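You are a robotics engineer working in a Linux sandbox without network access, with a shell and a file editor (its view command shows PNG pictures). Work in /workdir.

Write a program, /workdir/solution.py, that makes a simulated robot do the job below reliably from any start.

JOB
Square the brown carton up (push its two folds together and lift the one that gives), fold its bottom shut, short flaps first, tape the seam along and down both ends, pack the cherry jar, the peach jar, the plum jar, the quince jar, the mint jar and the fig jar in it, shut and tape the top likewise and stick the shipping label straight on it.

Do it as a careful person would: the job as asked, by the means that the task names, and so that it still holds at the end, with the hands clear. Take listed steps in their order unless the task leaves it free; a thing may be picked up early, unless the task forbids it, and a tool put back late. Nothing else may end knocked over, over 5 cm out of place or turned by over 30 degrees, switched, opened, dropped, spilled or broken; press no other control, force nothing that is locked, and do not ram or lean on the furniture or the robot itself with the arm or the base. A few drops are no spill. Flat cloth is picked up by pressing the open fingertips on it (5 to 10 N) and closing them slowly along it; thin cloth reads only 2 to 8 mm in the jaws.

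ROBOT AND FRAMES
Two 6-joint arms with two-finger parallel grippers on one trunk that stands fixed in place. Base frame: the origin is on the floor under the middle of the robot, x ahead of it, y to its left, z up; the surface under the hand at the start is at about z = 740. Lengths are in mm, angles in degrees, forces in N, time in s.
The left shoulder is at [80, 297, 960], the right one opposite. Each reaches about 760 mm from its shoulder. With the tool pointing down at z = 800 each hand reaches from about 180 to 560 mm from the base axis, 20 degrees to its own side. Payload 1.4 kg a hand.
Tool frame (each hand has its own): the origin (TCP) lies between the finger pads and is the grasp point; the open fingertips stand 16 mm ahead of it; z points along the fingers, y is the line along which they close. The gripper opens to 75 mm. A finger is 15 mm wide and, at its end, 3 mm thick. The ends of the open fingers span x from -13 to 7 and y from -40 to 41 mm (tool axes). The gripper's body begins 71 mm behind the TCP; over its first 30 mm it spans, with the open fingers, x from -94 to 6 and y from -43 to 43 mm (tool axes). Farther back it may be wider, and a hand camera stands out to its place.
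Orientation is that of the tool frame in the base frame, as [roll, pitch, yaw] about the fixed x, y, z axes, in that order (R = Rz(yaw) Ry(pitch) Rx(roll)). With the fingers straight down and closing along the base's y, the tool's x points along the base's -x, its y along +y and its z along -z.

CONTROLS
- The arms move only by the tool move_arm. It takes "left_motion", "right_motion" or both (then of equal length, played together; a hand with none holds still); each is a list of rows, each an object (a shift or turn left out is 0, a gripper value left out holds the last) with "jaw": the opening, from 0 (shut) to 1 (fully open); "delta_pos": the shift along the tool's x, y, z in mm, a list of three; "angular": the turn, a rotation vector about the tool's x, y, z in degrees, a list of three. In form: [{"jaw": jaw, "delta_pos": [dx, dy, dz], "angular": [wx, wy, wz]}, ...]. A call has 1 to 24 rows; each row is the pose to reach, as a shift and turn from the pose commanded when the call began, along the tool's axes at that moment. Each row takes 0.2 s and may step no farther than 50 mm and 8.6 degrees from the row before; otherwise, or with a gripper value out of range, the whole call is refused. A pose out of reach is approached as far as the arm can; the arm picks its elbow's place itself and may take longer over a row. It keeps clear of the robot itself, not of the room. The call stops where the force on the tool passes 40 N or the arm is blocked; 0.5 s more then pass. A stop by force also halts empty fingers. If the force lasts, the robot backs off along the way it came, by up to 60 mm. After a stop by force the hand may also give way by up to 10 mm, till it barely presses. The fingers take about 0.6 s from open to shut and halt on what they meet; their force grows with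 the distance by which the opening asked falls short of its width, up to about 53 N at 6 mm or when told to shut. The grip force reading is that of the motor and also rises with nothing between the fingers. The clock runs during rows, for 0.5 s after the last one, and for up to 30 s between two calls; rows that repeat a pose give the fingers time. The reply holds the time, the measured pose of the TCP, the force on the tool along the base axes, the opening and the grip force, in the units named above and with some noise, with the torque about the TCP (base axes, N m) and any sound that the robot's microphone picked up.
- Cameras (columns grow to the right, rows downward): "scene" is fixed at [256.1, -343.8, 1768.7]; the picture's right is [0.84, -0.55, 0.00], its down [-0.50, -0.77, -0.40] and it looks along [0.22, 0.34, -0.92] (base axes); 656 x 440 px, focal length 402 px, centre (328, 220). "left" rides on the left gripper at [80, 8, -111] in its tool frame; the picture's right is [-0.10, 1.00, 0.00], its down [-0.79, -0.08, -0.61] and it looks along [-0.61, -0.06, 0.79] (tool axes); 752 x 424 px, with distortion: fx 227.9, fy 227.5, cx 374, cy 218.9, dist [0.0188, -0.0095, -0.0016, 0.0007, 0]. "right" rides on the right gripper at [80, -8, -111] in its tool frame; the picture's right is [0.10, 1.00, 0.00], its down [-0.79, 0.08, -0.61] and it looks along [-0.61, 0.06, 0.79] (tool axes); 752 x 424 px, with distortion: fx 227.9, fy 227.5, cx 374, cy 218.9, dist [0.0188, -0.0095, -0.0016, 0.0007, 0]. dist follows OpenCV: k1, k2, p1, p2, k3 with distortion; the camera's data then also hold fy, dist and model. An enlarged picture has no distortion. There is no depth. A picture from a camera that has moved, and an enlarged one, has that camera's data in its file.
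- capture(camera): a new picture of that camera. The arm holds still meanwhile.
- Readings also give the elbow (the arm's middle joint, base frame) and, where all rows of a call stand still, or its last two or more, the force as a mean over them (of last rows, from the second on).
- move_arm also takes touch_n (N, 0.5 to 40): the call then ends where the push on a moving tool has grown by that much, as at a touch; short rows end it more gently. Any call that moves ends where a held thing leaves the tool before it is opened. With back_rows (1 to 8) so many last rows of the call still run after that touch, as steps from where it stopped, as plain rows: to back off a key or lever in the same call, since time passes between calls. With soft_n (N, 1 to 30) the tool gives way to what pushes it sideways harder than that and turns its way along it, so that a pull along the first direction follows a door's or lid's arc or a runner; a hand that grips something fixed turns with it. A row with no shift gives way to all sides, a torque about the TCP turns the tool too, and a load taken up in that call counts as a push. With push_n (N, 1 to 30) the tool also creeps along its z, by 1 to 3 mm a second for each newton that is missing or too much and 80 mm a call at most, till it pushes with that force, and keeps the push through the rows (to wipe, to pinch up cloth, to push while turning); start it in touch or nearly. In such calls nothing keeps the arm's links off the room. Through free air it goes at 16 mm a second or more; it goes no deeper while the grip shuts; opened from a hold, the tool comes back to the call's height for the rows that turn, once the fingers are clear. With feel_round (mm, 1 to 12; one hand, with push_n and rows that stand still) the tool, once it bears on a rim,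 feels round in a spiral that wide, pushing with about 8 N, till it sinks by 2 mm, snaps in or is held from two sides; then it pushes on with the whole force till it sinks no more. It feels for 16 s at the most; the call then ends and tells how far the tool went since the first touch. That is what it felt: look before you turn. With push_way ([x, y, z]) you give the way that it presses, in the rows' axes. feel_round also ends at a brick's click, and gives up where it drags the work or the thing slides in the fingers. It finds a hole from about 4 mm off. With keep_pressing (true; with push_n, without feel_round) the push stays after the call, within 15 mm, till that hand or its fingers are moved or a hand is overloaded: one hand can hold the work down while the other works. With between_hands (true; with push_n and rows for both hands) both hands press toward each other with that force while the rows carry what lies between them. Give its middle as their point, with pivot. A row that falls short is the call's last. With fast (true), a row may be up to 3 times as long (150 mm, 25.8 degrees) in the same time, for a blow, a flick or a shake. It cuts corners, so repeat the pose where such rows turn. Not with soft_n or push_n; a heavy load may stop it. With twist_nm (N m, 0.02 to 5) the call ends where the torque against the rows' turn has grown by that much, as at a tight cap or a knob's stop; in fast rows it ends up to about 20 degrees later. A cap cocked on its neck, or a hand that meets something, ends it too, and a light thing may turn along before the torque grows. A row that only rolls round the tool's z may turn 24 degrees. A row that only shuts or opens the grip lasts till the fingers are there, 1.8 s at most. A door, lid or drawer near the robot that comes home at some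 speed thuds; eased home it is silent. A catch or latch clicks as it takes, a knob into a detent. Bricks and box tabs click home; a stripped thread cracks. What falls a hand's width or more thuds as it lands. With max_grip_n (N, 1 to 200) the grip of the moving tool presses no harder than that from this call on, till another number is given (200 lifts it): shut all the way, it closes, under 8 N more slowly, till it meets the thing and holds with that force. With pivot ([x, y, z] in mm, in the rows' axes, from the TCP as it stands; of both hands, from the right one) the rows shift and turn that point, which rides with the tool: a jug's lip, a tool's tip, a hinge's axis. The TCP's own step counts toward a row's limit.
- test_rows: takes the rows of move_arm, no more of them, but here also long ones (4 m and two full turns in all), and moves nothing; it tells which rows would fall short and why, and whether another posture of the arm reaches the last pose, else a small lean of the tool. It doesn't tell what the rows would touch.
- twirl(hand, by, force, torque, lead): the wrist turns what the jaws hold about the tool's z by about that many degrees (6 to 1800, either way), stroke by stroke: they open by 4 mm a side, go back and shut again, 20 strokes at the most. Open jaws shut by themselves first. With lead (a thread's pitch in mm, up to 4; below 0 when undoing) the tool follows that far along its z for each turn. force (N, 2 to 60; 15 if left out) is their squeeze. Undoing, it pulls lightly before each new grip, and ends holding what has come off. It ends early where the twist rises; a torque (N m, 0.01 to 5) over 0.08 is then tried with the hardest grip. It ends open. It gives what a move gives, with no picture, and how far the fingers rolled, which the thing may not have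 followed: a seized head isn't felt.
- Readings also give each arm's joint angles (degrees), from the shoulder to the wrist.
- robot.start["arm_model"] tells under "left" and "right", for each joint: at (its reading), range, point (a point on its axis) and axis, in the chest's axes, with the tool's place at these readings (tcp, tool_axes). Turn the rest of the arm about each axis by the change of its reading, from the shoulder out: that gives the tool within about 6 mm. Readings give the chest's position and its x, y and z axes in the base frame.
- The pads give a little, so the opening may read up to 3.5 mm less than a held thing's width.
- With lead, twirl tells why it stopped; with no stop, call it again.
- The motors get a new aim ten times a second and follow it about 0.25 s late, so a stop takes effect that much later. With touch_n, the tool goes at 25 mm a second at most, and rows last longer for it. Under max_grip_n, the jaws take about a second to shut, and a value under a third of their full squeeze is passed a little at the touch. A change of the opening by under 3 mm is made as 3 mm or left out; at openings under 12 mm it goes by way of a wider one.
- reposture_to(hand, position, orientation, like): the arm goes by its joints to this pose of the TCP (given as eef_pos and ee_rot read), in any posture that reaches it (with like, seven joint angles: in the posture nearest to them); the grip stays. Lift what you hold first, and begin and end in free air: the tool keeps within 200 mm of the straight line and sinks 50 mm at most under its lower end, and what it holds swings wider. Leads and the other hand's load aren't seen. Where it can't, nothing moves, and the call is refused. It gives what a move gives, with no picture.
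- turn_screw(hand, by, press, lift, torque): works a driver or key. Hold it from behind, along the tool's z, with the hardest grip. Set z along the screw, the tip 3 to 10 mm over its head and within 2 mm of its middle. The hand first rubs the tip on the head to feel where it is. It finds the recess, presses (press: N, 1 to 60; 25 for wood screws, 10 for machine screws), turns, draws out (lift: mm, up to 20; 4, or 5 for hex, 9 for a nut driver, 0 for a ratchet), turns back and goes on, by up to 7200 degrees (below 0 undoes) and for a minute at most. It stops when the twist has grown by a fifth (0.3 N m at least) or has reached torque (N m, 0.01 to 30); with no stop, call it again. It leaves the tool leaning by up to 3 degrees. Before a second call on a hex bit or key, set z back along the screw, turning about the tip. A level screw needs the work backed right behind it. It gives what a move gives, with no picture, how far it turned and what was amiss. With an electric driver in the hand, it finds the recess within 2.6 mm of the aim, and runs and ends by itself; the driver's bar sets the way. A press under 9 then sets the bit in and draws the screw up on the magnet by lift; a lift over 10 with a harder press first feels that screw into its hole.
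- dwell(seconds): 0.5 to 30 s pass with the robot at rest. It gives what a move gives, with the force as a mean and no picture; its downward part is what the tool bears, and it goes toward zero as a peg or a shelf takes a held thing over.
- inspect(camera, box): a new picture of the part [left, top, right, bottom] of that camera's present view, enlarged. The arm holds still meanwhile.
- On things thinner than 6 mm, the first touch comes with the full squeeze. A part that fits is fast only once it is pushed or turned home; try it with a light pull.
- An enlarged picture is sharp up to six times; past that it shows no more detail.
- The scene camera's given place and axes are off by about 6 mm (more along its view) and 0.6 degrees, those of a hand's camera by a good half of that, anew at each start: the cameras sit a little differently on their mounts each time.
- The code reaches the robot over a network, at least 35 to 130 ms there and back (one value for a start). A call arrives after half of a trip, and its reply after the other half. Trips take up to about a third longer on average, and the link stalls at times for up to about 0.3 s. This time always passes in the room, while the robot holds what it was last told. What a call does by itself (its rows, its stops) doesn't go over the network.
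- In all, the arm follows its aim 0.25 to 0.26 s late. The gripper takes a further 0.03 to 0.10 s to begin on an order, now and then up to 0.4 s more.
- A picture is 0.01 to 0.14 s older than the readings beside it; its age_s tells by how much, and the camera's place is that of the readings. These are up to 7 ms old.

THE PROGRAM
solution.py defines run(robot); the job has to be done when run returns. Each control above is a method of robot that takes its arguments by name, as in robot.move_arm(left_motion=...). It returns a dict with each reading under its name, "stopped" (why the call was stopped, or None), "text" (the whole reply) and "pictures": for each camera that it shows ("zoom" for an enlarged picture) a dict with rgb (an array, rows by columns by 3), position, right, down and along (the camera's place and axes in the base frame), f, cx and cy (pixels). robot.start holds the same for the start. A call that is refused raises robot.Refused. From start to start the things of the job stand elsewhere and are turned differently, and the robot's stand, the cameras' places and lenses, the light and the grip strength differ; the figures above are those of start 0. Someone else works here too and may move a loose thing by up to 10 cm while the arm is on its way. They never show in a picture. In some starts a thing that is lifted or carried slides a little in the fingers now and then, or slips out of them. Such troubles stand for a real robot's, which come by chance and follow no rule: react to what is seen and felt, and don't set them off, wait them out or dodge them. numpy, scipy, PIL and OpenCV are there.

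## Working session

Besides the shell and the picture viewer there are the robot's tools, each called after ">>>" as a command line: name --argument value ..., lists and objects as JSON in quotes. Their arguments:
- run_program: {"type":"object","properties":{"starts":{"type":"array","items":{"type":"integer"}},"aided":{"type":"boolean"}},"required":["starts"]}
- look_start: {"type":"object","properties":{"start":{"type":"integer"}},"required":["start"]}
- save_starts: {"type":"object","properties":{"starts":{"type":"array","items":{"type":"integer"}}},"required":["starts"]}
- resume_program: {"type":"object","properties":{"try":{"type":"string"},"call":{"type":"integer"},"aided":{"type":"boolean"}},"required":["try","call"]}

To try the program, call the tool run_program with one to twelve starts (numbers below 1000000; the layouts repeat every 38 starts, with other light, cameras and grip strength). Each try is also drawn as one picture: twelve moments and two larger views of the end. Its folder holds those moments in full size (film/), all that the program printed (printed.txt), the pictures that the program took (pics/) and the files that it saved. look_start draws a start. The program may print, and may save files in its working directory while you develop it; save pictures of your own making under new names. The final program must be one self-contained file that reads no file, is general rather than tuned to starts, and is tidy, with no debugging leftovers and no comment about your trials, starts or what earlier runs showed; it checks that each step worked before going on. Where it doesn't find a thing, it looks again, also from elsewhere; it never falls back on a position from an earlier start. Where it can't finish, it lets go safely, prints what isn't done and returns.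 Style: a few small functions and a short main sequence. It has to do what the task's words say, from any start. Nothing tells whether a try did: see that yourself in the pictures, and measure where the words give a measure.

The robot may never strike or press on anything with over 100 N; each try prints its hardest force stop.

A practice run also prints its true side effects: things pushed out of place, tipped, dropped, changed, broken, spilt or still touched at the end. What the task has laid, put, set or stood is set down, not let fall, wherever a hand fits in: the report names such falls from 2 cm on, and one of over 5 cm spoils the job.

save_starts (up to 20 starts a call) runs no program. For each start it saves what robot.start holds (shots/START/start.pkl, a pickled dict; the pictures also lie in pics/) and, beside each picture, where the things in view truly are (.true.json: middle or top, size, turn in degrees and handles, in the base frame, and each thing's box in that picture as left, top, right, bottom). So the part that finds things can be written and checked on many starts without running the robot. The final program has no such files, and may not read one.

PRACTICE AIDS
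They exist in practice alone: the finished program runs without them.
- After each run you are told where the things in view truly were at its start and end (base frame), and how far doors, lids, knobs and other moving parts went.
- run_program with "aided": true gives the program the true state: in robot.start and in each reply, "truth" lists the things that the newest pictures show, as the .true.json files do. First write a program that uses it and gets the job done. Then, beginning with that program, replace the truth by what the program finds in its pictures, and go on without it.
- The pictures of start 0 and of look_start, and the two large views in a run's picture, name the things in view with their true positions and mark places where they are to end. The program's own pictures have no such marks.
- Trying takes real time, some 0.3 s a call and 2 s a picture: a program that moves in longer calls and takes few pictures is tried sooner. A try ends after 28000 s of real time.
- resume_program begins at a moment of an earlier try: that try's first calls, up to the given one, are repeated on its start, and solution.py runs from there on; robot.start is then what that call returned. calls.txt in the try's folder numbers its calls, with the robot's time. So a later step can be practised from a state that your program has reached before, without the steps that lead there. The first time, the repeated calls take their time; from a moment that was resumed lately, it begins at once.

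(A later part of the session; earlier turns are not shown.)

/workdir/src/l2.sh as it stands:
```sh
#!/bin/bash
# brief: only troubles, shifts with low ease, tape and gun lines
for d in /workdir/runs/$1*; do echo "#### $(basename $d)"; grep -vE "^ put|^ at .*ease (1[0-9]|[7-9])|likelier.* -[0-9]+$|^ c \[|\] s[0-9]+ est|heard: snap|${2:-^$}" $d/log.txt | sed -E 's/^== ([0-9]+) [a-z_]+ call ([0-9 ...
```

>>> run_program --starts '[7,15,18,19,22,36,20,25,27,28]' --aided true

```text
start 7: the program ran to its end; ended at 1488 s after 722 calls; force stops 0; side effects: none; picture: runs/108_start7/film.png
truly, at the start (base frame, mm): brown carton middle [443.0, 69.0, 742.0], turned -88.0 degrees; cherry jar middle [330.0, 224.0, 770.0], turned 34.0 degrees; brown carton inside top [403.0, 68.0, 818.0], turned -88.0 degrees; peach jar middle [481.0, 487.0, 770.0], turned -6.0 degrees; plum jar middle [356.0, 324.0, 770.0], turned 22.0 degrees; quince jar middle [528.0, 405.0, 770.0], turned 143.0 degrees; mint jar middle [319.0, 437.0, 770.0], turned -148.0 degrees; fig jar middle [552.0, 218.0, 770.0], turned 137.0 degrees; shipping label middle [534.0, -477.0, 815.0], turned -74.0 degrees; brown carton front bottom flap middle [359.0, 66.0, 742.0], turned to 0.0 degrees (shut 90.0, open 0.0); brown carton left bottom flap middle [361.0, 101.0, 748.0], turned to 0.0 degrees (shut 90.0, open 0.0); brown carton back bottom flap middle [365.0, -84.0, 751.0], turned to 0.0 degrees (shut 90.0, open 0.0); brown carton left wall middle [441.0, 104.0, 748.0], turned to 2.0 degrees (shut 90.0, open 0.0); brown carton back wall middle [449.0, -80.0, 751.0], turned to 178.0 degrees (shut 90.0, open 0.0); brown carton left top flap middle [521.0, 108.0, 748.0],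 turned to 0.0 degrees (shut 90.0, open 0.0); brown carton front top flap middle [527.0, 73.0, 742.0], turned to 0.0 degrees (shut 90.0, open 0.0)
truly, at the end (base frame, mm): brown carton middle [529.0, -35.0, 787.0], turned -45.0 degrees; shipping label middle [446.0, -122.0, 835.0], turned 45.0 degrees; brown carton back top flap middle [451.0, -120.0, 833.0], turned to 90.1 degrees (shut 90.0, open 0.0); brown carton back wall middle [424.0, -147.0, 787.0], turned to 91.8 degrees (shut 90.0, open 0.0); red tape gun middle [396.0, -279.0, 769.0], turned 9.0 degrees; brown carton left top flap middle [425.0, -38.0, 829.0], turned to 89.9 degrees (shut 90.0, open 0.0); brown carton right top flap middle [528.0, -143.0, 829.0], turned to 89.9 degrees (shut 90.0, open 0.0); brown carton front top flap middle [502.0, -62.0, 833.0], turned to 90.2 degrees (shut 90.0, open 0.0); brown carton left wall middle [397.0, -12.0, 787.0], turned to 88.2 degrees (shut 90.0, open 0.0); brown carton right wall middle [556.0, -169.0, 787.0], turned to 88.2 degrees (shut 90.0, open 0.0)
truly, parts that move: brown carton front bottom flap turns from 90 (shut) to 0 (open) degrees: 0 at the start, 0 to 90.4 on the way, 90 at the end; brown carton left bottom flap turns from 90 (shut) to 0 (open) degrees: 0 at the start, 0 to 149.3 on the way, 89.7 at the end; brown carton back bottom flap turns from 90 (shut) to 0 (open) degrees: 0 at the start, -42.6 to 90.4 on the way, 90 at the end; brown carton left wall turns from 90 (shut) to 0 (open) degrees: 2 at the start, 2 to 135 on the way, 88.2 at the end; brown carton back wall turns from 90 (shut) to 0 (open) degrees: 178 at the start, 45 to 178 on the way, 91.8 at the end; brown carton left top flap turns from 90 (shut) to 0 (open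) degrees: 0 at the start, -0.6 to 105.6 on the way, 89.9 at the end; brown carton front top flap turns from 90 (shut) to 0 (open) degrees: 0 at the start, -2.3 to 90.3 on the way, 90.2 at the end; brown carton right bottom flap turns from 90 (shut) to 0 (open) degrees: -0 at the start, -0.1 to 148.5 on the way, 89.7 at the end

start 15: the program ran to its end; ended at 1575 s after 752 calls; force stops 0; side effects: none; picture: runs/108_start15/film.png
truly, at the start (base frame, mm): brown carton middle [404.0, 42.0, 742.0], turned -84.0 degrees; cherry jar middle [593.0, 381.0, 770.0], turned 110.0 degrees; brown carton inside top [365.0, 38.0, 818.0], turned -84.0 degrees; peach jar middle [570.0, 285.0, 770.0], turned -22.0 degrees; plum jar middle [393.0, 305.0, 770.0], turned -81.0 degrees; quince jar middle [348.0, 219.0, 770.0], turned 65.0 degrees; mint jar middle [695.0, 333.0, 770.0], turned 49.0 degrees; fig jar middle [499.0, 450.0, 770.0], turned 166.0 degrees; shipping label middle [567.0, -471.0, 815.0], turned -93.0 degrees; brown carton front bottom flap middle [321.0, 34.0, 742.0], turned to 0.0 degrees (shut 90.0, open 0.0); brown carton left bottom flap middle [321.0, 69.0, 748.0], turned to 0.0 degrees (shut 90.0, open 0.0); brown carton back bottom flap middle [336.0, -115.0, 751.0], turned to 0.0 degrees (shut 90.0, open 0.0); brown carton left wall middle [400.0, 77.0, 748.0], turned to 2.0 degrees (shut 90.0, open 0.0); brown carton back wall middle [419.0, -107.0, 751.0], turned to 178.0 degrees (shut 90.0, open 0.0); brown carton left top flap middle [480.0, 85.0, 748.0], turned to 0.0 degrees (shut 90.0, open 0.0); brown carton front top flap middle [487.0, 51.0, 742.0], turned to 0.0 degrees (shut 90.0, open 0.0)
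truly, at the end (base frame, mm): brown carton middle [517.0, 47.0, 787.0], turned -40.0 degrees; shipping label middle [438.0, -39.0, 835.0], turned 52.0 degrees; brown carton left top flap middle [413.0, 35.0, 829.0], turned to 89.9 degrees (shut 90.0, open 0.0); brown carton back top flap middle [445.0, -43.0, 833.0], turned to 90.1 degrees (shut 90.0, open 0.0); brown carton left wall middle [383.0, 59.0, 787.0], turned to 89.2 degrees (shut 90.0, open 0.0); brown carton back wall middle [420.0, -72.0, 787.0], turned to 90.8 degrees (shut 90.0, open 0.0); brown carton right top flap middle [525.0, -60.0, 829.0], turned to 89.9 degrees (shut 90.0, open 0.0); brown carton front top flap middle [493.0, 18.0, 833.0], turned to 90.2 degrees (shut 90.0, open 0.0); red tape gun middle [528.0, -326.0, 769.0], turned -3.0 degrees; brown carton right wall middle [554.0, -84.0, 787.0], turned to 89.2 degrees (shut 90.0, open 0.0)
truly, parts that move: brown carton front bottom flap turns from 90 (shut) to 0 (open) degrees: 0 at the start, 0 to 90.7 on the way, 90 at the end; brown carton left bottom flap turns from 90 (shut) to 0 (open) degrees: 0 at the start, 0 to 147.5 on the way, 89.7 at the end; brown carton back bottom flap turns from 90 (shut) to 0 (open) degrees: 0 at the start, -42.4 to 90.9 on the way, 90 at the end; brown carton left wall turns from 90 (shut) to 0 (open) degrees: 2 at the start, 2 to 135 on the way, 89.2 at the end; brown carton back wall turns from 90 (shut) to 0 (open) degrees: 178 at the start, 45 to 178 on the way, 90.8 at the end; brown carton left top flap turns from 90 (shut) to 0 (open) degrees: 0 at the start, -0.9 to 105 on the way, 89.9 at the end; brown carton front top flap turns from 90 (shut) to 0 (open) degrees: 0 at the start, -3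 to 90.3 on the way, 90.2 at the end; brown carton back top flap turns from 90 (shut) to 0 (open) degrees: 0 at the start, -3.9 to 90.3 on the way, 90.1 at the end

start 18: the program ran to its end; ended at 301 s after 160 calls; force stops 0; side effects: none; picture: runs/108_start18/film.png
truly, at the start (base frame, mm): brown carton middle [390.0, 160.0, 742.0], turned -90.0 degrees; cherry jar middle [403.0, 326.0, 770.0], turned -178.0 degrees; brown carton inside top [350.0, 160.0, 818.0], turned -90.0 degrees; peach jar middle [448.0, 518.0, 770.0], turned -76.0 degrees; plum jar middle [218.0, 285.0, 770.0], turned 2.0 degrees; quince jar middle [574.0, 468.0, 770.0], turned 13.0 degrees; mint jar middle [346.0, 539.0, 770.0], turned 162.0 degrees; fig jar middle [596.0, 334.0, 770.0], turned -74.0 degrees; shipping label middle [475.0, -340.0, 815.0], turned -90.0 degrees; brown carton back bottom flap middle [306.0, 10.0, 751.0], turned to 0.0 degrees (shut 90.0, open 0.0); brown carton back wall middle [390.0, 10.0, 751.0], turned to 178.0 degrees (shut 90.0, open 0.0); brown carton left bottom flap middle [310.0, 195.0, 748.0], turned to 0.0 degrees (shut 90.0, open 0.0); brown carton front bottom flap middle [306.0, 160.0, 742.0], turned to 0.0 degrees (shut 90.0, open 0.0); brown carton left wall middle [390.0, 195.0, 748.0], turned to 2.0 degrees (shut 90.0, open 0.0); brown carton back top flap middle [474.0, 10.0, 751.0], turned to 0.0 degrees (shut 90.0, open 0.0); red tape gun middle [399.0, -196.0, 769.0], turned 10.0 degrees
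truly, at the end (base frame, mm): cherry jar middle [403.0, 326.0, 770.0], turned -178.0 degrees; brown carton inside top [352.0, 166.0, 818.0], turned -91.0 degrees; peach jar middle [421.0, 509.0, 770.0], turned -119.0 degrees; plum jar middle [252.0, 515.0, 770.0], turned -168.0 degrees; quince jar middle [298.0, 583.0, 770.0], turned -30.0 degrees; mint jar middle [346.0, 539.0, 770.0], turned 162.0 degrees; fig jar middle [466.0, 443.0, 770.0], turned 17.0 degrees; shipping label middle [475.0, -340.0, 815.0], turned -90.0 degrees; label feeder middle [501.0, -340.0, 777.0], turned -90.0 degrees; red tape gun middle [203.0, -218.0, 767.0], turned 82.0 degrees; brown carton left bottom flap middle [313.0, 202.0, 748.0], turned to 0.0 degrees (shut 90.0, open 0.0); brown carton front bottom flap middle [308.0, 167.0, 742.0], turned to 0.0 degrees (shut 90.0, open 0.0); brown carton left wall middle [393.0, 201.0, 748.0], turned to 2.0 degrees (shut 90.0, open 0.0); brown carton left top flap middle [473.0, 199.0, 748.0], turned to 0.0 degrees (shut 90.0, open 0.0); brown carton back bottom flap middle [305.0, 18.0, 751.0], turned to 0.5 degrees (shut 90.0, open 0.0); brown carton front top flap middle [476.0, 164.0, 742.0], turned to -0.0 degrees (shut 90.0, open 0.0)
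truly, parts that move: brown carton back bottom flap turns from 90 (shut) to 0 (open) degrees: 0 at the start, 0 to 0.5 on the way, 0.5 at the end; brown carton back wall turns from 90 (shut) to 0 (open) degrees: 178 at the start, 178 to 178 on the way, 178 at the end; brown carton left bottom flap turns from 90 (shut) to 0 (open) degrees: 0 at the start, 0 to 0 on the way, 0 at the end; brown carton front bottom flap turns from 90 (shut) to 0 (open) degrees: 0 at the start, 0 to 0 on the way, 0 at the end; brown carton left wall turns from 90 (shut) to 0 (open) degrees: 2 at the start, 2 to 2 on the way, 2 at the end; brown carton back top flap turns from 90 (shut) to 0 (open) degrees: 0 at the start, 0 to 0 on the way, 0 at the end; brown carton left top flap turns from 90 (shut) to 0 (open) degrees: 0 at the start, 0 to 0 on the way, 0 at the end; brown carton front top flap turns from 90 (shut) to 0 (open) degrees: 0 at the start, 0 to 0 on the way, -0 at the end

start 19: the program ran to its end; ended at 1491 s after 741 calls; force stops 0; side effects: none; picture: runs/108_start19/film.png
truly, at the start (base frame, mm): brown carton middle [326.0, 8.0, 742.0], turned -56.0 degrees; cherry jar middle [320.0, 257.0, 770.0], turned -24.0 degrees; brown carton inside top [294.0, -15.0, 818.0], turned -56.0 degrees; peach jar middle [448.0, 304.0, 770.0], turned 121.0 degrees; plum jar middle [228.0, 360.0, 770.0], turned 112.0 degrees; quince jar middle [373.0, 386.0, 770.0], turned -76.0 degrees; mint jar middle [442.0, 208.0, 770.0], turned -79.0 degrees; fig jar middle [562.0, 304.0, 770.0], turned -13.0 degrees; shipping label middle [357.0, -545.0, 815.0], turned -66.0 degrees; brown carton left bottom flap middle [240.0, -8.0, 748.0], turned to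 0.0 degrees (shut 90.0, open 0.0); brown carton front bottom flap middle [257.0, -39.0, 742.0], turned to 0.0 degrees (shut 90.0, open 0.0); brown carton left wall middle [307.0, 37.0, 748.0], turned to 2.0 degrees (shut 90.0, open 0.0); brown carton back bottom flap middle [340.0, -164.0, 751.0], turned to 0.0 degrees (shut 90.0, open 0.0); brown carton back wall middle [410.0, -117.0, 751.0], turned to 178.0 degrees (shut 90.0, open 0.0); brown carton left top flap middle [373.0, 81.0, 748.0], turned to 0.0 degrees (shut 90.0, open 0.0); brown carton front top flap middle [396.0, 54.0, 742.0], turned to 0.0 degrees (shut 90.0, open 0.0)
truly, at the end (base frame, mm): brown carton middle [523.0, -38.0, 787.0], turned -46.0 degrees; shipping label middle [447.0, -120.0, 835.0], turned 43.0 degrees; brown carton back top flap middle [444.0, -123.0, 833.0], turned to 90.1 degrees (shut 90.0, open 0.0); brown carton back wall middle [417.0, -149.0, 787.0], turned to 92.6 degrees (shut 90.0, open 0.0); brown carton left top flap middle [420.0, -40.0, 829.0], turned to 89.9 degrees (shut 90.0, open 0.0); brown carton right top flap middle [520.0, -148.0, 829.0], turned to 89.9 degrees (shut 90.0, open 0.0); brown carton front top flap middle [495.0, -65.0, 833.0], turned to 90.2 degrees (shut 90.0, open 0.0); brown carton left wall middle [392.0, -13.0, 787.0], turned to 87.4 degrees (shut 90.0, open 0.0); red tape gun middle [455.0, -355.0, 769.0], turned -1.0 degrees; brown carton right wall middle [547.0, -175.0, 787.0], turned to 87.4 degrees (shut 90.0, open 0.0); label feeder middle [381.0, -535.0, 777.0], turned -66.0 degrees
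truly, parts that move: brown carton left bottom flap turns from 90 (shut) to 0 (open) degrees: 0 at the start, 0 to 151.5 on the way, 89.7 at the end; brown carton front bottom flap turns from 90 (shut) to 0 (open) degrees: 0 at the start, -0.2 to 90.4 on the way, 90 at the end; brown carton left wall turns from 90 (shut) to 0 (open) degrees: 2 at the start, 2 to 135 on the way, 87.4 at the end; brown carton back bottom flap turns from 90 (shut) to 0 (open) degrees: 0 at the start, -41.1 to 90.4 on the way, 90 at the end; brown carton back wall turns from 90 (shut) to 0 (open) degrees: 178 at the start, 45 to 178 on the way, 92.6 at the end; brown carton left top flap turns from 90 (shut) to 0 (open) degrees: 0 at the start, -0.8 to 105.4 on the way, 89.9 at the end; brown carton front top flap turns from 90 (shut) to 0 (open) degrees: 0 at the start, -1.3 to 90.3 on the way, 90.2 at the end; brown carton back top flap turns from 90 (shut) to 0 (open) degrees: 0 at the start, -7.4 to 90.3 on the way, 90.1 at the end

start 22: the program ran to its end; ended at 1711 s after 785 calls; force stops 0; side effects: none; picture: runs/108_start22/film.png
truly, at the start (base frame, mm): brown carton middle [340.0, 10.0, 742.0], turned -90.0 degrees; cherry jar middle [418.0, 389.0, 770.0], turned -39.0 degrees; brown carton inside top [300.0, 10.0, 818.0], turned -90.0 degrees; peach jar middle [244.0, 246.0, 770.0], turned -80.0 degrees; plum jar middle [536.0, 202.0, 770.0], turned -174.0 degrees; quince jar middle [280.0, 325.0, 770.0], turned -24.0 degrees; mint jar middle [446.0, 301.0, 770.0], turned 9.0 degrees; fig jar middle [514.0, -36.0, 770.0], turned -65.0 degrees; shipping label middle [425.0, -490.0, 815.0], turned -90.0 degrees; brown carton back bottom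 flap middle [256.0, -140.0, 751.0], turned to 0.0 degrees (shut 90.0, open 0.0); brown carton front bottom flap middle [256.0, 10.0, 742.0], turned to 0.0 degrees (shut 90.0, open 0.0); brown carton back wall middle [340.0, -140.0, 751.0], turned to 178.0 degrees (shut 90.0, open 0.0); brown carton left bottom flap middle [260.0, 45.0, 748.0], turned to 0.0 degrees (shut 90.0, open 0.0); brown carton left wall middle [340.0, 45.0, 748.0], turned to 2.0 degrees (shut 90.0, open 0.0); brown carton back top flap middle [424.0, -140.0, 751.0], turned to 0.0 degrees (shut 90.0, open 0.0); brown carton front top flap middle [424.0, 10.0, 742.0], turned to 0.0 degrees (shut 90.0, open 0.0)
truly, at the end (base frame, mm): brown carton middle [500.0, -99.0, 787.0], turned -51.0 degrees; shipping label middle [410.0, -165.0, 835.0], turned 39.0 degrees; brown carton back top flap middle [414.0, -177.0, 833.0], turned to 90.1 degrees (shut 90.0, open 0.0); brown carton left top flap middle [397.0, -92.0, 829.0], turned to 89.9 degrees (shut 90.0, open 0.0); brown carton back wall middle [384.0, -201.0, 787.0], turned to 92.5 degrees (shut 90.0, open 0.0); brown carton right top flap middle [487.0, -208.0, 829.0], turned to 89.9 degrees (shut 90.0, open 0.0); brown carton front top flap middle [470.0, -123.0, 833.0], turned to 90.2 degrees (shut 90.0, open 0.0); red tape gun middle [362.0, -347.0, 769.0], turned 8.0 degrees; brown carton left wall middle [372.0, -63.0, 787.0], turned to 87.5 degrees (shut 90.0, open 0.0); brown carton right wall middle [512.0, -237.0, 787.0], turned to 87.5 degrees (shut 90.0, open 0.0); label feeder middle [451.0, -490.0, 777.0], turned -90.0 degrees
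truly, parts that move: brown carton back bottom flap turns from 90 (shut) to 0 (open) degrees: 0 at the start, -40.6 to 90.4 on the way, 90 at the end; brown carton front bottom flap turns from 90 (shut) to 0 (open) degrees: 0 at the start, 0 to 90.3 on the way, 90 at the end; brown carton back wall turns from 90 (shut) to 0 (open) degrees: 178 at the start, 45 to 178 on the way, 92.5 at the end; brown carton left bottom flap turns from 90 (shut) to 0 (open) degrees: 0 at the start, 0 to 149.4 on the way, 89.7 at the end; brown carton left wall turns from 90 (shut) to 0 (open) degrees: 2 at the start, 2 to 135 on the way, 87.5 at the end; brown carton back top flap turns from 90 (shut) to 0 (open) degrees: 0 at the start, -4.3 to 90.3 on the way, 90.1 at the end; brown carton front top flap turns from 90 (shut) to 0 (open) degrees: 0 at the start, -2.3 to 90.3 on the way, 90.2 at the end; brown carton left top flap turns from 90 (shut) to 0 (open) degrees: 0 at the start, -1.4 to 104.9 on the way, 89.9 at the end

start 36: the program ran to its end; ended at 1451 s after 694 calls; force stops 0; side effects: none; picture: runs/108_start36/film.png
truly, at the start (base frame, mm): cherry jar middle [312.0, 432.0, 770.0], turned -76.0 degrees; brown carton inside top [361.0, 186.0, 818.0], turned -108.0 degrees; peach jar middle [661.0, 442.0, 770.0], turned -49.0 degrees; plum jar middle [404.0, 337.0, 770.0], turned 84.0 degrees; quince jar middle [419.0, 505.0, 770.0], turned 121.0 degrees; mint jar middle [488.0, 421.0, 770.0], turned 19.0 degrees; fig jar middle [568.0, 334.0, 770.0], turned 135.0 degrees; shipping label middle [473.0, -397.0, 815.0], turned -57.0 degrees; brown carton back bottom flap middle [271.0, 58.0, 751.0], turned to 0.0 degrees (shut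 90.0, open 0.0); brown carton back wall middle [351.0, 31.0, 751.0], turned to 178.0 degrees (shut 90.0, open 0.0); brown carton back top flap middle [430.0, 5.0, 751.0], turned to 0.0 degrees (shut 90.0, open 0.0); brown carton left bottom flap middle [333.0, 232.0, 748.0], turned to 0.0 degrees (shut 90.0, open 0.0); brown carton front bottom flap middle [319.0, 200.0, 742.0], turned to 0.0 degrees (shut 90.0, open 0.0); brown carton left wall middle [409.0, 207.0, 748.0], turned to 2.0 degrees (shut 90.0, open 0.0); brown carton front top flap middle [478.0, 147.0, 742.0], turned to 0.0 degrees (shut 90.0, open 0.0); brown carton left top flap middle [485.0, 181.0, 748.0], turned to 0.0 degrees (shut 90.0, open 0.0)
truly, at the end (base frame, mm): brown carton middle [505.0, 115.0, 787.0], turned -28.0 degrees; shipping label middle [458.0, 13.0, 835.0], turned 61.0 degrees; brown carton left top flap middle [407.0, 83.0, 829.0], turned to 89.9 degrees (shut 90.0, open 0.0); brown carton left wall middle [373.0, 99.0, 787.0], turned to 87.7 degrees (shut 90.0, open 0.0); brown carton front top flap middle [487.0, 82.0, 833.0], turned to 90.2 degrees (shut 90.0, open 0.0); brown carton back top flap middle [456.0, 11.0, 833.0], turned to 90.1 degrees (shut 90.0, open 0.0); red tape gun middle [462.0, -199.0, 769.0], turned 3.0 degrees; brown carton back wall middle [437.0, -23.0, 787.0], turned to 92.3 degrees (shut 90.0, open 0.0); label feeder middle [494.0, -383.0, 777.0], turned -57.0 degrees; brown carton right top flap middle [536.0, 10.0, 829.0], turned to 89.9 degrees (shut 90.0, open 0.0)
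truly, parts that move: brown carton back bottom flap turns from 90 (shut) to 0 (open) degrees: 0 at the start, -40.7 to 90.5 on the way, 90 at the end; brown carton back wall turns from 90 (shut) to 0 (open) degrees: 178 at the start, 45 to 178 on the way, 92.3 at the end; brown carton back top flap turns from 90 (shut) to 0 (open) degrees: 0 at the start, -5.4 to 90.3 on the way, 90.1 at the end; brown carton left bottom flap turns from 90 (shut) to 0 (open) degrees: 0 at the start, 0 to 152.4 on the way, 89.7 at the end; brown carton front bottom flap turns from 90 (shut) to 0 (open) degrees: 0 at the start, 0 to 90.4 on the way, 90 at the end; brown carton left wall turns from 90 (shut) to 0 (open) degrees: 2 at the start, 2 to 135 on the way, 87.7 at the end; brown carton front top flap turns from 90 (shut) to 0 (open) degrees: 0 at the start, -3 to 90.3 on the way, 90.2 at the end; brown carton left top flap turns from 90 (shut) to 0 (open) degrees: 0 at the start, -1.3 to 104.9 on the way, 89.9 at the end

start 20: the program ran to its end; ended at 1731 s after 829 calls; force stops 0; side effects: none; picture: runs/108_start20/film.png
truly, at the start (base frame, mm): brown carton middle [332.0, 91.0, 742.0], turned -91.0 degrees; cherry jar middle [275.0, 354.0, 770.0], turned -71.0 degrees; brown carton inside top [292.0, 92.0, 818.0], turned -91.0 degrees; peach jar middle [254.0, 262.0, 770.0], turned 62.0 degrees; plum jar middle [521.0, 45.0, 770.0], turned -31.0 degrees; quince jar middle [483.0, 268.0, 770.0], turned -106.0 degrees; mint jar middle [578.0, 239.0, 770.0], turned -171.0 degrees; fig jar middle [507.0, 446.0, 770.0], turned 176.0 degrees; shipping label middle [386.0, -473.0, 815.0], turned -109.0 degrees; brown carton back bottom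 flap middle [244.0, -57.0, 751.0], turned to 0.0 degrees (shut 90.0, open 0.0); brown carton back wall middle [328.0, -59.0, 751.0], turned to 178.0 degrees (shut 90.0, open 0.0); brown carton front bottom flap middle [248.0, 93.0, 742.0], turned to 0.0 degrees (shut 90.0, open 0.0); brown carton left bottom flap middle [253.0, 128.0, 748.0], turned to 0.0 degrees (shut 90.0, open 0.0); brown carton left wall middle [332.0, 126.0, 748.0], turned to 2.0 degrees (shut 90.0, open 0.0); brown carton back top flap middle [412.0, -61.0, 751.0], turned to 0.0 degrees (shut 90.0, open 0.0); brown carton front top flap middle [415.0, 89.0, 742.0], turned to 0.0 degrees (shut 90.0, open 0.0)
truly, at the end (base frame, mm): brown carton middle [476.0, 19.0, 787.0], turned -55.0 degrees; shipping label middle [387.0, -42.0, 835.0], turned 35.0 degrees; brown carton back top flap middle [385.0, -52.0, 833.0], turned to 90.1 degrees (shut 90.0, open 0.0); red tape gun middle [373.0, -247.0, 769.0], turned 3.0 degrees; brown carton left top flap middle [374.0, 34.0, 829.0], turned to 89.8 degrees (shut 90.0, open 0.0); brown carton right top flap middle [456.0, -88.0, 829.0], turned to 89.8 degrees (shut 90.0, open 0.0); brown carton back wall middle [354.0, -74.0, 787.0], turned to 92.3 degrees (shut 90.0, open 0.0); brown carton left wall middle [350.0, 64.0, 787.0], turned to 87.7 degrees (shut 90.0, open 0.0); brown carton right wall middle [479.0, -119.0, 787.0], turned to 87.7 degrees (shut 90.0, open 0.0); brown carton front top flap middle [445.0, -2.0, 833.0], turned to 90.2 degrees (shut 90.0, open 0.0); label feeder middle [411.0, -482.0, 777.0], turned -109.0 degrees
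truly, parts that move: brown carton back bottom flap turns from 90 (shut) to 0 (open) degrees: 0 at the start, -43.1 to 90.4 on the way, 90 at the end; brown carton back wall turns from 90 (shut) to 0 (open) degrees: 178 at the start, 45 to 178 on the way, 92.3 at the end; brown carton front bottom flap turns from 90 (shut) to 0 (open) degrees: 0 at the start, -2.3 to 90.4 on the way, 90 at the end; brown carton left bottom flap turns from 90 (shut) to 0 (open) degrees: 0 at the start, 0 to 149.3 on the way, 89.7 at the end; brown carton left wall turns from 90 (shut) to 0 (open) degrees: 2 at the start, 2 to 135 on the way, 87.7 at the end; brown carton back top flap turns from 90 (shut) to 0 (open) degrees: 0 at the start, -6.8 to 90.3 on the way, 90.1 at the end; brown carton front top flap turns from 90 (shut) to 0 (open) degrees: 0 at the start, -8.2 to 90.3 on the way, 90.2 at the end; brown carton left top flap turns from 90 (shut) to 0 (open) degrees: 0 at the start, -0.3 to 105 on the way, 89.8 at the end

start 25: the program ran to its end; ended at 1026 s after 434 calls; force stops 0; side effects: post carton front top is still touched; picture: runs/108_start25/film.png
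truly, at the start (base frame, mm): cherry jar middle [388.0, 403.0, 770.0], turned 76.0 degrees; brown carton inside top [411.0, 26.0, 818.0], turned -91.0 degrees; peach jar middle [706.0, 317.0, 770.0], turned -146.0 degrees; plum jar middle [603.0, 286.0, 770.0], turned -134.0 degrees; quince jar middle [481.0, 329.0, 770.0], turned 60.0 degrees; mint jar middle [501.0, 202.0, 770.0], turned 89.0 degrees; fig jar middle [418.0, 209.0, 770.0], turned 74.0 degrees; shipping label middle [494.0, -496.0, 815.0], turned -86.0 degrees; brown carton back bottom flap middle [363.0, -122.0, 751.0], turned to 0.0 degrees (shut 90.0, open 0.0); brown carton front bottom flap middle [366.0, 27.0, 742.0], turned to 0.0 degrees (shut 90.0, open 0.0); brown carton left bottom flap middle [371.0, 62.0, 748.0], turned to 0.0 degrees (shut 90.0, open 0.0); brown carton back wall middle [447.0, -124.0, 751.0], turned to 178.0 degrees (shut 90.0, open 0.0); brown carton left wall middle [451.0, 61.0, 748.0], turned to 2.0 degrees (shut 90.0, open 0.0); brown carton back top flap middle [531.0, -126.0, 751.0], turned to 0.0 degrees (shut 90.0, open 0.0); brown carton front top flap middle [534.0, 24.0, 742.0], turned to 0.0 degrees (shut 90.0, open 0.0); brown carton left top flap middle [531.0, 59.0, 748.0], turned to 0.0 degrees (shut 90.0, open 0.0)
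truly, at the end (base frame, mm): brown carton middle [287.0, 91.0, 859.0], turned -175.0 degrees; cherry jar middle [388.0, 403.0, 770.0], turned 76.0 degrees; brown carton inside top [325.0, 15.0, 869.0], turned -175.0 degrees; peach jar middle [409.0, 544.0, 770.0], turned -133.0 degrees; plum jar middle [455.0, 468.0, 770.0], turned -91.0 degrees; quince jar middle [481.0, 329.0, 770.0], turned 60.0 degrees; fig jar middle [475.0, 402.0, 770.0], turned -165.0 degrees; shipping label middle [494.0, -496.0, 815.0], turned -86.0 degrees; brown carton right wall middle [252.0, 12.0, 965.0], turned to 88.4 degrees (shut 90.0, open 0.0); brown carton right bottom flap middle [304.0, 12.0, 942.0], turned to 90.0 degrees (shut 90.0, open 0.0); brown carton front bottom flap middle [331.0, 53.0, 872.0], turned to 89.5 degrees (shut 90.0, open 0.0); brown carton back wall middle [288.0, -62.0, 859.0], turned to 91.6 degrees (shut 90.0, open 0.0); brown carton right top flap middle [176.0, 11.0, 940.0], turned to 0.3 degrees (shut 90.0, open 0.0); brown carton front top flap middle [207.0, 91.0, 832.0], turned to -0.2 degrees (shut 90.0, open 0.0); brown carton back bottom flap middle [332.0, -24.0, 874.0], turned to 88.1 degrees (shut 90.0, open 0.0); brown carton back top flap middle [208.0, -62.0, 832.0], turned to 0.8 degrees (shut 90.0, open 0.0)
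truly, parts that move: brown carton back bottom flap turns from 90 (shut) to 0 (open) degrees: 0 at the start, -42.7 to 90.6 on the way, 88.1 at the end; brown carton front bottom flap turns from 90 (shut) to 0 (open) degrees: 0 at the start, 0 to 90.5 on the way, 89.5 at the end; brown carton left bottom flap turns from 90 (shut) to 0 (open) degrees: 0 at the start, 0 to 149 on the way, 90.1 at the end; brown carton back wall turns from 90 (shut) to 0 (open) degrees: 178 at the start, 45 to 178 on the way, 91.6 at the end; brown carton left wall turns from 90 (shut) to 0 (open) degrees: 2 at the start, 2 to 135 on the way, 88.5 at the end; brown carton back top flap turns from 90 (shut) to 0 (open) degrees: 0 at the start, -4.7 to 2 on the way, 0.8 at the end; brown carton front top flap turns from 90 (shut) to 0 (open) degrees: 0 at the start, -3.2 to 3.4 on the way, -0.2 at the end; brown carton left top flap turns from 90 (shut) to 0 (open) degrees: 0 at the start, -1 to 0.4 on the way, -0.9 at the end

start 27: the program ran to its end; ended at 1638 s after 768 calls; force stops 0; side effects: none; picture: runs/108_start27/film.png
truly, at the start (base frame, mm): brown carton middle [400.0, 116.0, 742.0], turned -91.0 degrees; cherry jar middle [332.0, 304.0, 770.0], turned -110.0 degrees; brown carton inside top [360.0, 117.0, 818.0], turned -91.0 degrees; peach jar middle [380.0, 460.0, 770.0], turned 105.0 degrees; plum jar middle [518.0, 354.0, 770.0], turned 82.0 degrees; quince jar middle [566.0, 278.0, 770.0], turned -1.0 degrees; mint jar middle [414.0, 352.0, 770.0], turned -6.0 degrees; fig jar middle [578.0, 508.0, 770.0], turned 123.0 degrees; shipping label middle [568.0, -431.0, 815.0], turned -91.0 degrees; brown carton back bottom flap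 middle [313.0, -32.0, 751.0], turned to 0.0 degrees (shut 90.0, open 0.0); brown carton front bottom flap middle [316.0, 118.0, 742.0], turned to 0.0 degrees (shut 90.0, open 0.0); brown carton left bottom flap middle [321.0, 153.0, 748.0], turned to 0.0 degrees (shut 90.0, open 0.0); brown carton back wall middle [397.0, -34.0, 751.0], turned to 178.0 degrees (shut 90.0, open 0.0); brown carton left wall middle [400.0, 151.0, 748.0], turned to 2.0 degrees (shut 90.0, open 0.0); brown carton back top flap middle [480.0, -36.0, 751.0], turned to 0.0 degrees (shut 90.0, open 0.0); brown carton front top flap middle [484.0, 114.0, 742.0], turned to 0.0 degrees (shut 90.0, open 0.0)
truly, at the end (base frame, mm): brown carton middle [522.0, 77.0, 787.0], turned -40.0 degrees; shipping label middle [448.0, -14.0, 835.0], turned 49.0 degrees; brown carton left top flap middle [419.0, 64.0, 829.0], turned to 89.9 degrees (shut 90.0, open 0.0); brown carton left wall middle [389.0, 87.0, 787.0], turned to 87.9 degrees (shut 90.0, open 0.0); brown carton back top flap middle [452.0, -15.0, 833.0], turned to 90.0 degrees (shut 90.0, open 0.0); brown carton front top flap middle [497.0, 47.0, 833.0], turned to 90.2 degrees (shut 90.0, open 0.0); brown carton back wall middle [428.0, -45.0, 787.0], turned to 92.1 degrees (shut 90.0, open 0.0); red tape gun middle [518.0, -228.0, 769.0], turned 12.0 degrees; brown carton right top flap middle [530.0, -32.0, 829.0], turned to 89.9 degrees (shut 90.0, open 0.0); brown carton back bottom flap middle [452.0, -15.0, 742.0], turned to 90.0 degrees (shut 90.0, open 0.0); brown carton right wall middle [561.0, -56.0, 787.0], turned to 87.9 degrees (shut 90.0, open 0.0)
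truly, parts that move: brown carton back bottom flap turns from 90 (shut) to 0 (open) degrees: 0 at the start, -42.4 to 90.4 on the way, 90 at the end; brown carton front bottom flap turns from 90 (shut) to 0 (open) degrees: 0 at the start, 0 to 90.4 on the way, 90 at the end; brown carton left bottom flap turns from 90 (shut) to 0 (open) degrees: 0 at the start, 0 to 149.9 on the way, 89.7 at the end; brown carton back wall turns from 90 (shut) to 0 (open) degrees: 178 at the start, 45 to 178 on the way, 92.1 at the end; brown carton left wall turns from 90 (shut) to 0 (open) degrees: 2 at the start, 2 to 135 on the way, 87.9 at the end; brown carton back top flap turns from 90 (shut) to 0 (open) degrees: 0 at the start, -5.1 to 90.3 on the way, 90 at the end; brown carton front top flap turns from 90 (shut) to 0 (open) degrees: 0 at the start, -3.3 to 90.3 on the way, 90.2 at the end; brown carton left top flap turns from 90 (shut) to 0 (open) degrees: 0 at the start, -0.5 to 105 on the way, 89.9 at the end

start 28: the program ran to its end; ended at 716 s after 375 calls; force stops 0; side effects: none; picture: runs/108_start28/film.png
truly, at the start (base frame, mm): cherry jar middle [356.0, 303.0, 770.0], turned 52.0 degrees; brown carton inside top [404.0, 125.0, 818.0], turned -118.0 degrees; peach jar middle [244.0, 355.0, 770.0], turned -13.0 degrees; plum jar middle [563.0, 283.0, 770.0], turned 104.0 degrees; quince jar middle [273.0, 512.0, 770.0], turned -132.0 degrees; mint jar middle [406.0, 484.0, 770.0], turned -65.0 degrees; fig jar middle [489.0, 384.0, 770.0], turned 35.0 degrees; shipping label middle [609.0, -395.0, 815.0], turned -94.0 degrees; brown carton back bottom flap middle [294.0, 14.0, 751.0], turned to 0.0 degrees (shut 90.0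, open 0.0); brown carton right bottom flap middle [281.0, -18.0, 744.0], turned to -0.0 degrees (shut 90.0, open 0.0); brown carton back wall middle [368.0, -25.0, 751.0], turned to 178.0 degrees (shut 90.0, open 0.0); brown carton front bottom flap middle [365.0, 146.0, 742.0], turned to 0.0 degrees (shut 90.0, open 0.0); brown carton back top flap middle [441.0, -65.0, 751.0], turned to 0.0 degrees (shut 90.0, open 0.0); brown carton left bottom flap middle [386.0, 175.0, 748.0], turned to 0.0 degrees (shut 90.0, open 0.0); brown carton left wall middle [456.0, 137.0, 748.0], turned to 2.0 degrees (shut 90.0, open 0.0); brown carton front top flap middle [513.0, 66.0, 742.0], turned to 0.0 degrees (shut 90.0, open 0.0)
truly, at the end (base frame, mm): brown carton middle [439.0, 106.0, 742.0], turned -118.0 degrees; cherry jar middle [356.0, 303.0, 770.0], turned 52.0 degrees; brown carton inside top [404.0, 125.0, 818.0], turned -118.0 degrees; peach jar middle [244.0, 355.0, 770.0], turned -13.0 degrees; plum jar middle [563.0, 283.0, 770.0], turned 104.0 degrees; quince jar middle [273.0, 512.0, 770.0], turned -132.0 degrees; mint jar middle [406.0, 484.0, 770.0], turned -65.0 degrees; fig jar middle [489.0, 384.0, 770.0], turned 35.0 degrees; shipping label middle [609.0, -395.0, 815.0], turned -94.0 degrees; red tape gun middle [374.0, -270.0, 769.0], turned 12.0 degrees; brown carton left bottom flap middle [386.0, 175.0, 748.0], turned to 0.0 degrees (shut 90.0, open 0.0); brown carton front bottom flap middle [365.0, 146.0, 742.0], turned to 0.0 degrees (shut 90.0, open 0.0); brown carton right wall middle [351.0, -57.0, 744.0], turned to 2.0 degrees (shut 90.0, open 0.0); brown carton left wall middle [456.0, 137.0, 748.0], turned to 2.0 degrees (shut 90.0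, open 0.0); brown carton right top flap middle [421.0, -94.0, 744.0], turned to -0.0 degrees (shut 90.0, open 0.0); brown carton back bottom flap middle [294.0, 14.0, 751.0], turned to 0.0 degrees (shut 90.0, open 0.0)
truly, parts that move: brown carton back bottom flap turns from 90 (shut) to 0 (open) degrees: 0 at the start, 0 to 0 on the way, 0 at the end; brown carton right bottom flap turns from 90 (shut) to 0 (open) degrees: -0 at the start, -0 to -0 on the way, -0 at the end; brown carton back wall turns from 90 (shut) to 0 (open) degrees: 178 at the start, 178 to 178 on the way, 178 at the end; brown carton front bottom flap turns from 90 (shut) to 0 (open) degrees: 0 at the start, 0 to 0 on the way, 0 at the end; brown carton back top flap turns from 90 (shut) to 0 (open) degrees: 0 at the start, 0 to 0 on the way, 0 at the end; brown carton left bottom flap turns from 90 (shut) to 0 (open) degrees: 0 at the start, 0 to 0 on the way, 0 at the end; brown carton left wall turns from 90 (shut) to 0 (open) degrees: 2 at the start, 2 to 2 on the way, 2 at the end; brown carton front top flap turns from 90 (shut) to 0 (open) degrees: 0 at the start, 0 to 0 on the way, 0 at the end
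```

```bash
cd /workdir/src; ./l2.sh 108 "^ tape |gun in hand|^ shift.*ease (1[0-9]|[6-9])|^ fold|^ touch" 230
```

```text
#### 108_start15
=0@0 =1@51 =2@131 =3@143 =4@222 =5@265  at [417 19 -35] ease 6
=6@305  at [416 10 -36] ease 5
=7@363  at [438 7 -5] ease 20
=8@420 =9@540 =10@605  at [463 -20 -41] ease 5
=11@649  at [465 -22 -41] ease 6
 [672] heard: rip, snap, rip, rip
 [686] heard: rip, snap, rip
=12@707  label skew 1.4 1.0 (array([-12., -28., 47]), {'size': [76.0, 114.0, 0.0], 'yaw': 52.0, 'tilt': 0, 'foot_top_z': [835.0, 835.0]}) -40.0
=13@740 =14@752 
#### 108_start18
=0@0 =1@51 =2@104  [110] STOP stopped in row 15 (right hand): the held thing left the tool; the commanded pose is n []
TROUBLE 1 stopped in row 15 (right hand): the held thing lef check:340 < travel:1001 < put:1217 < park_gun:1333
 [112] | l [261 511 855] off [-0 -0 -0] P[-0 0 0] w68.1 | r [447 -360 1006] off [-0 -0 -0] P[-0 -2 -5] w0.0
 [113] tr1 est [392 84 0 178 0 0 0 0] sup [0.91] lw:2
 truth {'cherry': [403.0, 326.0, 770.0], 'peach': [421.0, 509.0, 770.0], 'plum': [252.0, 515.0, 770.0], 'quince': [298.0, 583.0, 770.0], 'mint': [346.0, 539.0, 770.0], 'fig': [466.0, 443.0, 770.0], 'label': [475.0, -340.0, 815.0],
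TROUBLE 2 the tape gun was not found locate:1163 < let_go:2094
 [125] | l [277 229 1069] off [-3 1 1] P[-0 1 0] w0.0 | r [368 -252 1040] off [-1 -0 -0] P[-0 -1 -1] w60.0
 [126] tr2 est [392 84 0 178 0 0 0 0] sup [0.0, 0.0, 0.0] lw:2 
 truth {'cherry': [403.0, 326.0, 770.0], 'peach': [421.0, 509.0, 770.0], 'plum': [252.0, 515.0, 770.0], 'quince': [298.0, 583.0, 770.0], 'mint': [346.0, 539.0, 770.0], 'fig': [466.0, 443.0, 770.0], 'label': [475.0, -340.0, 815.0],
TROUBLE 3 the tape gun was not found locate:1163 < let_go:2094
TROUBLE 4 the tape gun was not found locate:1163 < let_go:2094
TROUBLE 5 the tape gun was not found locate:1163 < let_go:2094
FAILED AssertionError() 
#### 108_start19
=0@0 =1@51 =2@117 =3@130 =4@207 =5@250  at [462 -66 -34] ease 25
=6@289 =7@339  at [447 -78 -6] ease 20
=8@396  [433] STOP stopped in row 5 (left hand): the held thing left the tool; the commanded pose is now []
TROUBLE 1 stopped in row 5 (left hand): the held thing left check:340 < travel:1001 < pack_jar:1958 < pack_jars:1974
 [435] | l [390 319 876] off [-0 -0 -0] P[0 -0 -1] w0.0 | r [277 -233 1065] off [-0 -0 -0] P[0 0 -0] w0.0
 [436] tr1 est [395 62 -41 92 0 0 0 0] sup [0.86, 0.89, 0.87] true [402 61 788] az -39 up 1.00 lw:87
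 truth {'cherry': [458.0, 452.0, 770.0], 'peach': [352.0, 452.0, 770.0], 'plum': [480.0, 44.0, 778.0], 'quince': [389.0, 363.0, 770.0], 'mint': [352.0, 531.0, 770.0], 'fig': [429.0, 535.0, 770.0], 'label': [357.0, -545.0, 815.0]}
=9@538 =10@603  at [462 -91 -46] ease 5
=11@646  at [464 -96 -46] ease 5
 [679] heard: rip, snap, rip
=12@696  label skew 1.1 1.0 (array([3., -29., 47]), {'size': [76.0, 114.0, 0.0], 'yaw': 43.0, 'tilt': 0, 'foot_top_z': [835.0, 835.0]}) -46.0
=13@728 =14@741 
#### 108_start20
=0@0 =1@51  [96] STOP stopped in row 4 (left hand): the held thing left the tool; the commanded pose is now []
TROUBLE 1 stopped in row 4 (left hand): the held thing left check:340 < travel:1001 < put:1217 < store_jar:1274 < move_jar:1284 < clear_jars:1290
 [98] | l [297 284 845] off [-0 -0 -0] P[-0 0 -2] w0.0 | r [282 -225 1073] off [-0 -0 -0] P[0 0 -0] w0.0
 [99] tr1 est [326 15 -2 178 0 0 0 0] sup [] bw:178 lw:2
 truth {'cherry': [275.0, 354.0, 770.0], 'peach': [258.0, 258.0, 770.0], 'quince': [483.0, 268.0, 770.0], 'mint': [344.0, 590.0, 770.0], 'fig': [451.0, 468.0, 770.0], 'label': [386.0, -473.0, 815.0], 'gun': [339.0, -247.0, 769.0]}
=2@140 =3@155  shift drag lr [326 16 -2] to [470 220 -12] ease -1
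=4@244  [248] STOP ['left hand: row 2 (row 2: the arm would meet the other arm; short by 12.0 mm and 0.0 degrees)']
 [250] STOP ['left hand: row 1 (row 1: the arm would meet the other arm; short by 28.0 mm and 0.0 degrees)']
TROUBLE 2 a pose was not reached check:340 < carry:1401 < bring:1493 < fold_bottom_shorts:1783
 [252] | l [286 -124 997] off [-0 -0 -0] P[0 0 0] w0.0 | r [273 -228 1067] off [-0 -0 -0] P[-0 -0 1] w0.0
 [253] tr2 est [336 -64 -47 88 -20 0 0 0] sup [0.94, 0.85, 0.87] true [340 -64 861] az -47 up -1.00 bbf:-22 bw:92 lw:88 rw:88
=5@304  at [413 38 -31] ease 4
=6@344  at [398 22 -26] ease 1
=7@400 =8@429  at [408 165 -21] ease 24
 at [411 164 -22] ease 23
 at [411 165 -21] ease 23
 [483] STOP stopped in row 7 (left hand): the held thing left the tool; the commanded pose is now []
TROUBLE 3 stopped in row 7 (left hand): the held thing left check:340 < travel:1001 < pack_jar:1958 < pack_jars:1974
=9@573 =10@638 =11@698 =12@755 =13@816 =14@829 
#### 108_start22
=0@0 =1@51 =2@107 =3@121  shift drag lr [336 -68 0] to [485 220 -20] ease 4
TROUBLE 1 the flap is not in the fingers check_flap_held:1630 < open_tube:1646 < square_up:1690
 [182] | l [347 168 799] off [4 0 1] P[-6 4 8] w0.0 | r [365 40 786] off [5 3 7] P[0 2 -2] w0.0
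 [183] tr1 est [333 143 56 178 0 0 0 0] sup [0.95, 0.96, 0.96] bw:178 lw:2
 [236] STOP ["right hand: row 5 (row 5: the arm would meet the robot's body; short by 3.0 mm and 3.0 degrees)"]
=4@258 =5@301  at [419 58 -30] ease 6
=6@341  at [419 50 -31] ease 6
=7@397  at [411 -158 -0] ease 20
=8@454 =9@573 =10@638  shift carry l [420 -13 -74] to [445 -150 -50] ease 2
 shift carry r [441 -147 -51] to [445 -160 -50] ease 2
 at [441 -147 -51] ease 1
=11@681  at [442 -151 -52] ease 1
 [718] heard: rip, snap, rip
=12@739  at [440 -149 -52] ease 4
 label skew 0.1 1.0 (array([-9., -34., 47]), {'size': [76.0, 114.0, 0.0], 'yaw': 39.0, 'tilt': 0, 'foot_top_z': [835.0, 836.0]}) -51.0
=13@772 =14@785 
#### 108_start25
=0@0 =1@51 =2@103 =3@114 =4@197 =5@240  at [420 22 -35] ease 5
=6@280  at [419 14 -36] ease 4
=7@338 TROUBLE 1 the carton was not found see_carton:1142 < tip_over:1532 < turn_over:1538
 [372] | l [281 226 1068] off [2 -3 -0] P[-2 1 5] w0.0 | r [279 -231 1069] off [-0 -2 1] P[1 2 -1] w0.0
 [373] tr1 est [379 1 -2 89 90 90 90 90] sup [0.0, 0.0, 0.0] true [288 15 859] az 1 up -0.32 bw:92 rw:88
TROUBLE 2 the carton was not found see_carton:1142
 [387] | l [282 227 1069] off [2 -2 1] P[-1 0 3] w0.0 | r [279 -230 1069] off [0 -1 1] P[1 2 -0] w0.0
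 [388] tr2 est [379 1 -2 89 90 90 90 90] sup [0.0, 0.0, 0.0] true [288 14 859] az 1 up -0.32 bbf:89 bw:92 rw:88
TROUBLE 3 the carton was not found see_carton:1142
TROUBLE 4 the carton was not found see_carton:1142
TROUBLE 5 the carton was not found see_carton:1142
FAILED AssertionError() 
#### 108_start27
=0@0 =1@51 =2@104 =3@116 =4@195 =5@238  at [475 -42 -34] ease 25
=6@277 TROUBLE 1 the gun has slipped in the fingers tape_seam:1922
 [295] | l [428 -17 908] off [-6 1 -5] P[2 -0 -20] w47.6 | r [538 -206 1162] off [-1 -0 -2] P[1 1 1] w21.8
 [296] tr1 est [474 -46 -34 89 52 90 52 90] sup [0.82, 0.96, 0.98] true [474 -48 861] az -36 up -1.00 bw:92 lbf:91 rbf:91 rw:88
 truth {'cherry': [463.0, 468.0, 770.0], 'peach': [380.0, 460.0, 770.0], 'plum': [492.0, 386.0, 770.0], 'quince': [360.0, 580.0, 770.0], 'fig': [418.0, 546.0, 770.0], 'label': [568.0, -431.0, 815.0], 'gun': [554.0, -227.0, 1136.0]
=7@372  at [430 -2 -3] ease 20
=8@429 =9@544 =10@609 =11@652  [675] heard: rip, snap, rip
 [689] heard: rip, snap, rip
=12@710  label skew 0.1 1.0 (array([1., -37., 47]), {'size': [76.0, 114.0, 0.0], 'yaw': 49.0, 'tilt': 0, 'foot_top_z': [835.0, 835.0]}) -40.0
=13@755 =14@768 
#### 108_start28
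=0@0 TROUBLE 1 not all things were found survey:1103
 [69] | l [274 229 1072] off [-5 0 4] P[2 -2 -6] w0.0 | r [277 -232 1067] off [-3 -3 -1] P[-3 -0 6] w0.0
 [70] tr1 est [397 36 -29 178 0 0 0 0] sup [] lw:2 rw:2
TROUBLE 2 not all things were found survey:1103
 [145] | l [277 226 1069] off [-2 -3 1] P[-2 0 2] w0.0 | r [278 -232 1068] off [-1 -3 -0] P[-2 1 3] w0.0
 [146] tr2 est [398 37 -29 178 0 0 0 0] sup [] lw:2 rw:2
TROUBLE 3 not all things were found survey:1103
TROUBLE 4 not all things were found survey:1103
TROUBLE 5 not all things were found survey:1103
FAILED AssertionError() 
#### 108_start36
=0@0 =1@51 =2@78 =3@90 =4@170 =5@213  at [470 -40 -34] ease 25
=6@252 =7@310  at [473 -41 -12] ease 21
=8@367  at [395 76 -26] ease 20
 at [395 76 -26] ease 20
=9@484 =10@549 =11@591  [628] heard: rip, snap, rip
=12@648  label skew 0.2 1.0 (array([6., -33., 47]), {'size': [76.0, 114.0, 0.0], 'yaw': 61.0, 'tilt': 0, 'foot_top_z': [835.0, 836.0]}) -28.0
=13@681 =14@694 
#### 108_start7
=0@0 =1@51 =2@92 =3@104 =4@186 =5@229  at [470 -37 -34] ease 25
=6@268 =7@324  at [370 0 -3] ease 4
=8@368  at [391 77 -26] ease 20
 at [391 79 -26] ease 20
 at [393 79 -26] ease 20
 [422] STOP stopped in row 6 (left hand): the held thing left the tool; the commanded pose is now []
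TROUBLE 1 stopped in row 6 (left hand): the held thing left check:340 < travel:1001 < pack_jar:1958 < pack_jars:1974
 [424] | l [475 383 891] off [-0 -0 -0] P[0 0 -2] w0.0 | r [276 -233 1065] off [-0 -0 -0] P[-0 0 0] w0.0
 [425] tr1 est [393 79 -26 92 0 0 0 0] sup [0.85, 0.83, 0.86] true [404 75 787] az -26 up 1.00 lw:88 
 truth {'cherry': [363.0, 588.0, 770.0], 'peach': [490.0, 401.0, 770.0], 'plum': [487.0, 79.0, 778.0], 'quince': [304.0, 543.0, 770.0], 'mint': [362.0, 142.0, 778.0], 'fig': [424.0, 547.0, 770.0], 'label': [534.0, -477.0, 815.0]}
 at [390 77 -26] ease 20
 at [392 79 -26] ease 20
 at [391 80 -26] ease 20
=9@508 =10@573 =11@616  [653] heard: rip, snap, rip
=12@673  at [469 -89 -44] ease 6
 label skew 0.2 1.0 (array([7., -39., 47]), {'size': [76.0, 114.0, 0.0], 'yaw': 45.0, 'tilt': 0, 'foot_top_z': [835.0, 835.0]}) -44.0
=13@707 =14@722 
```

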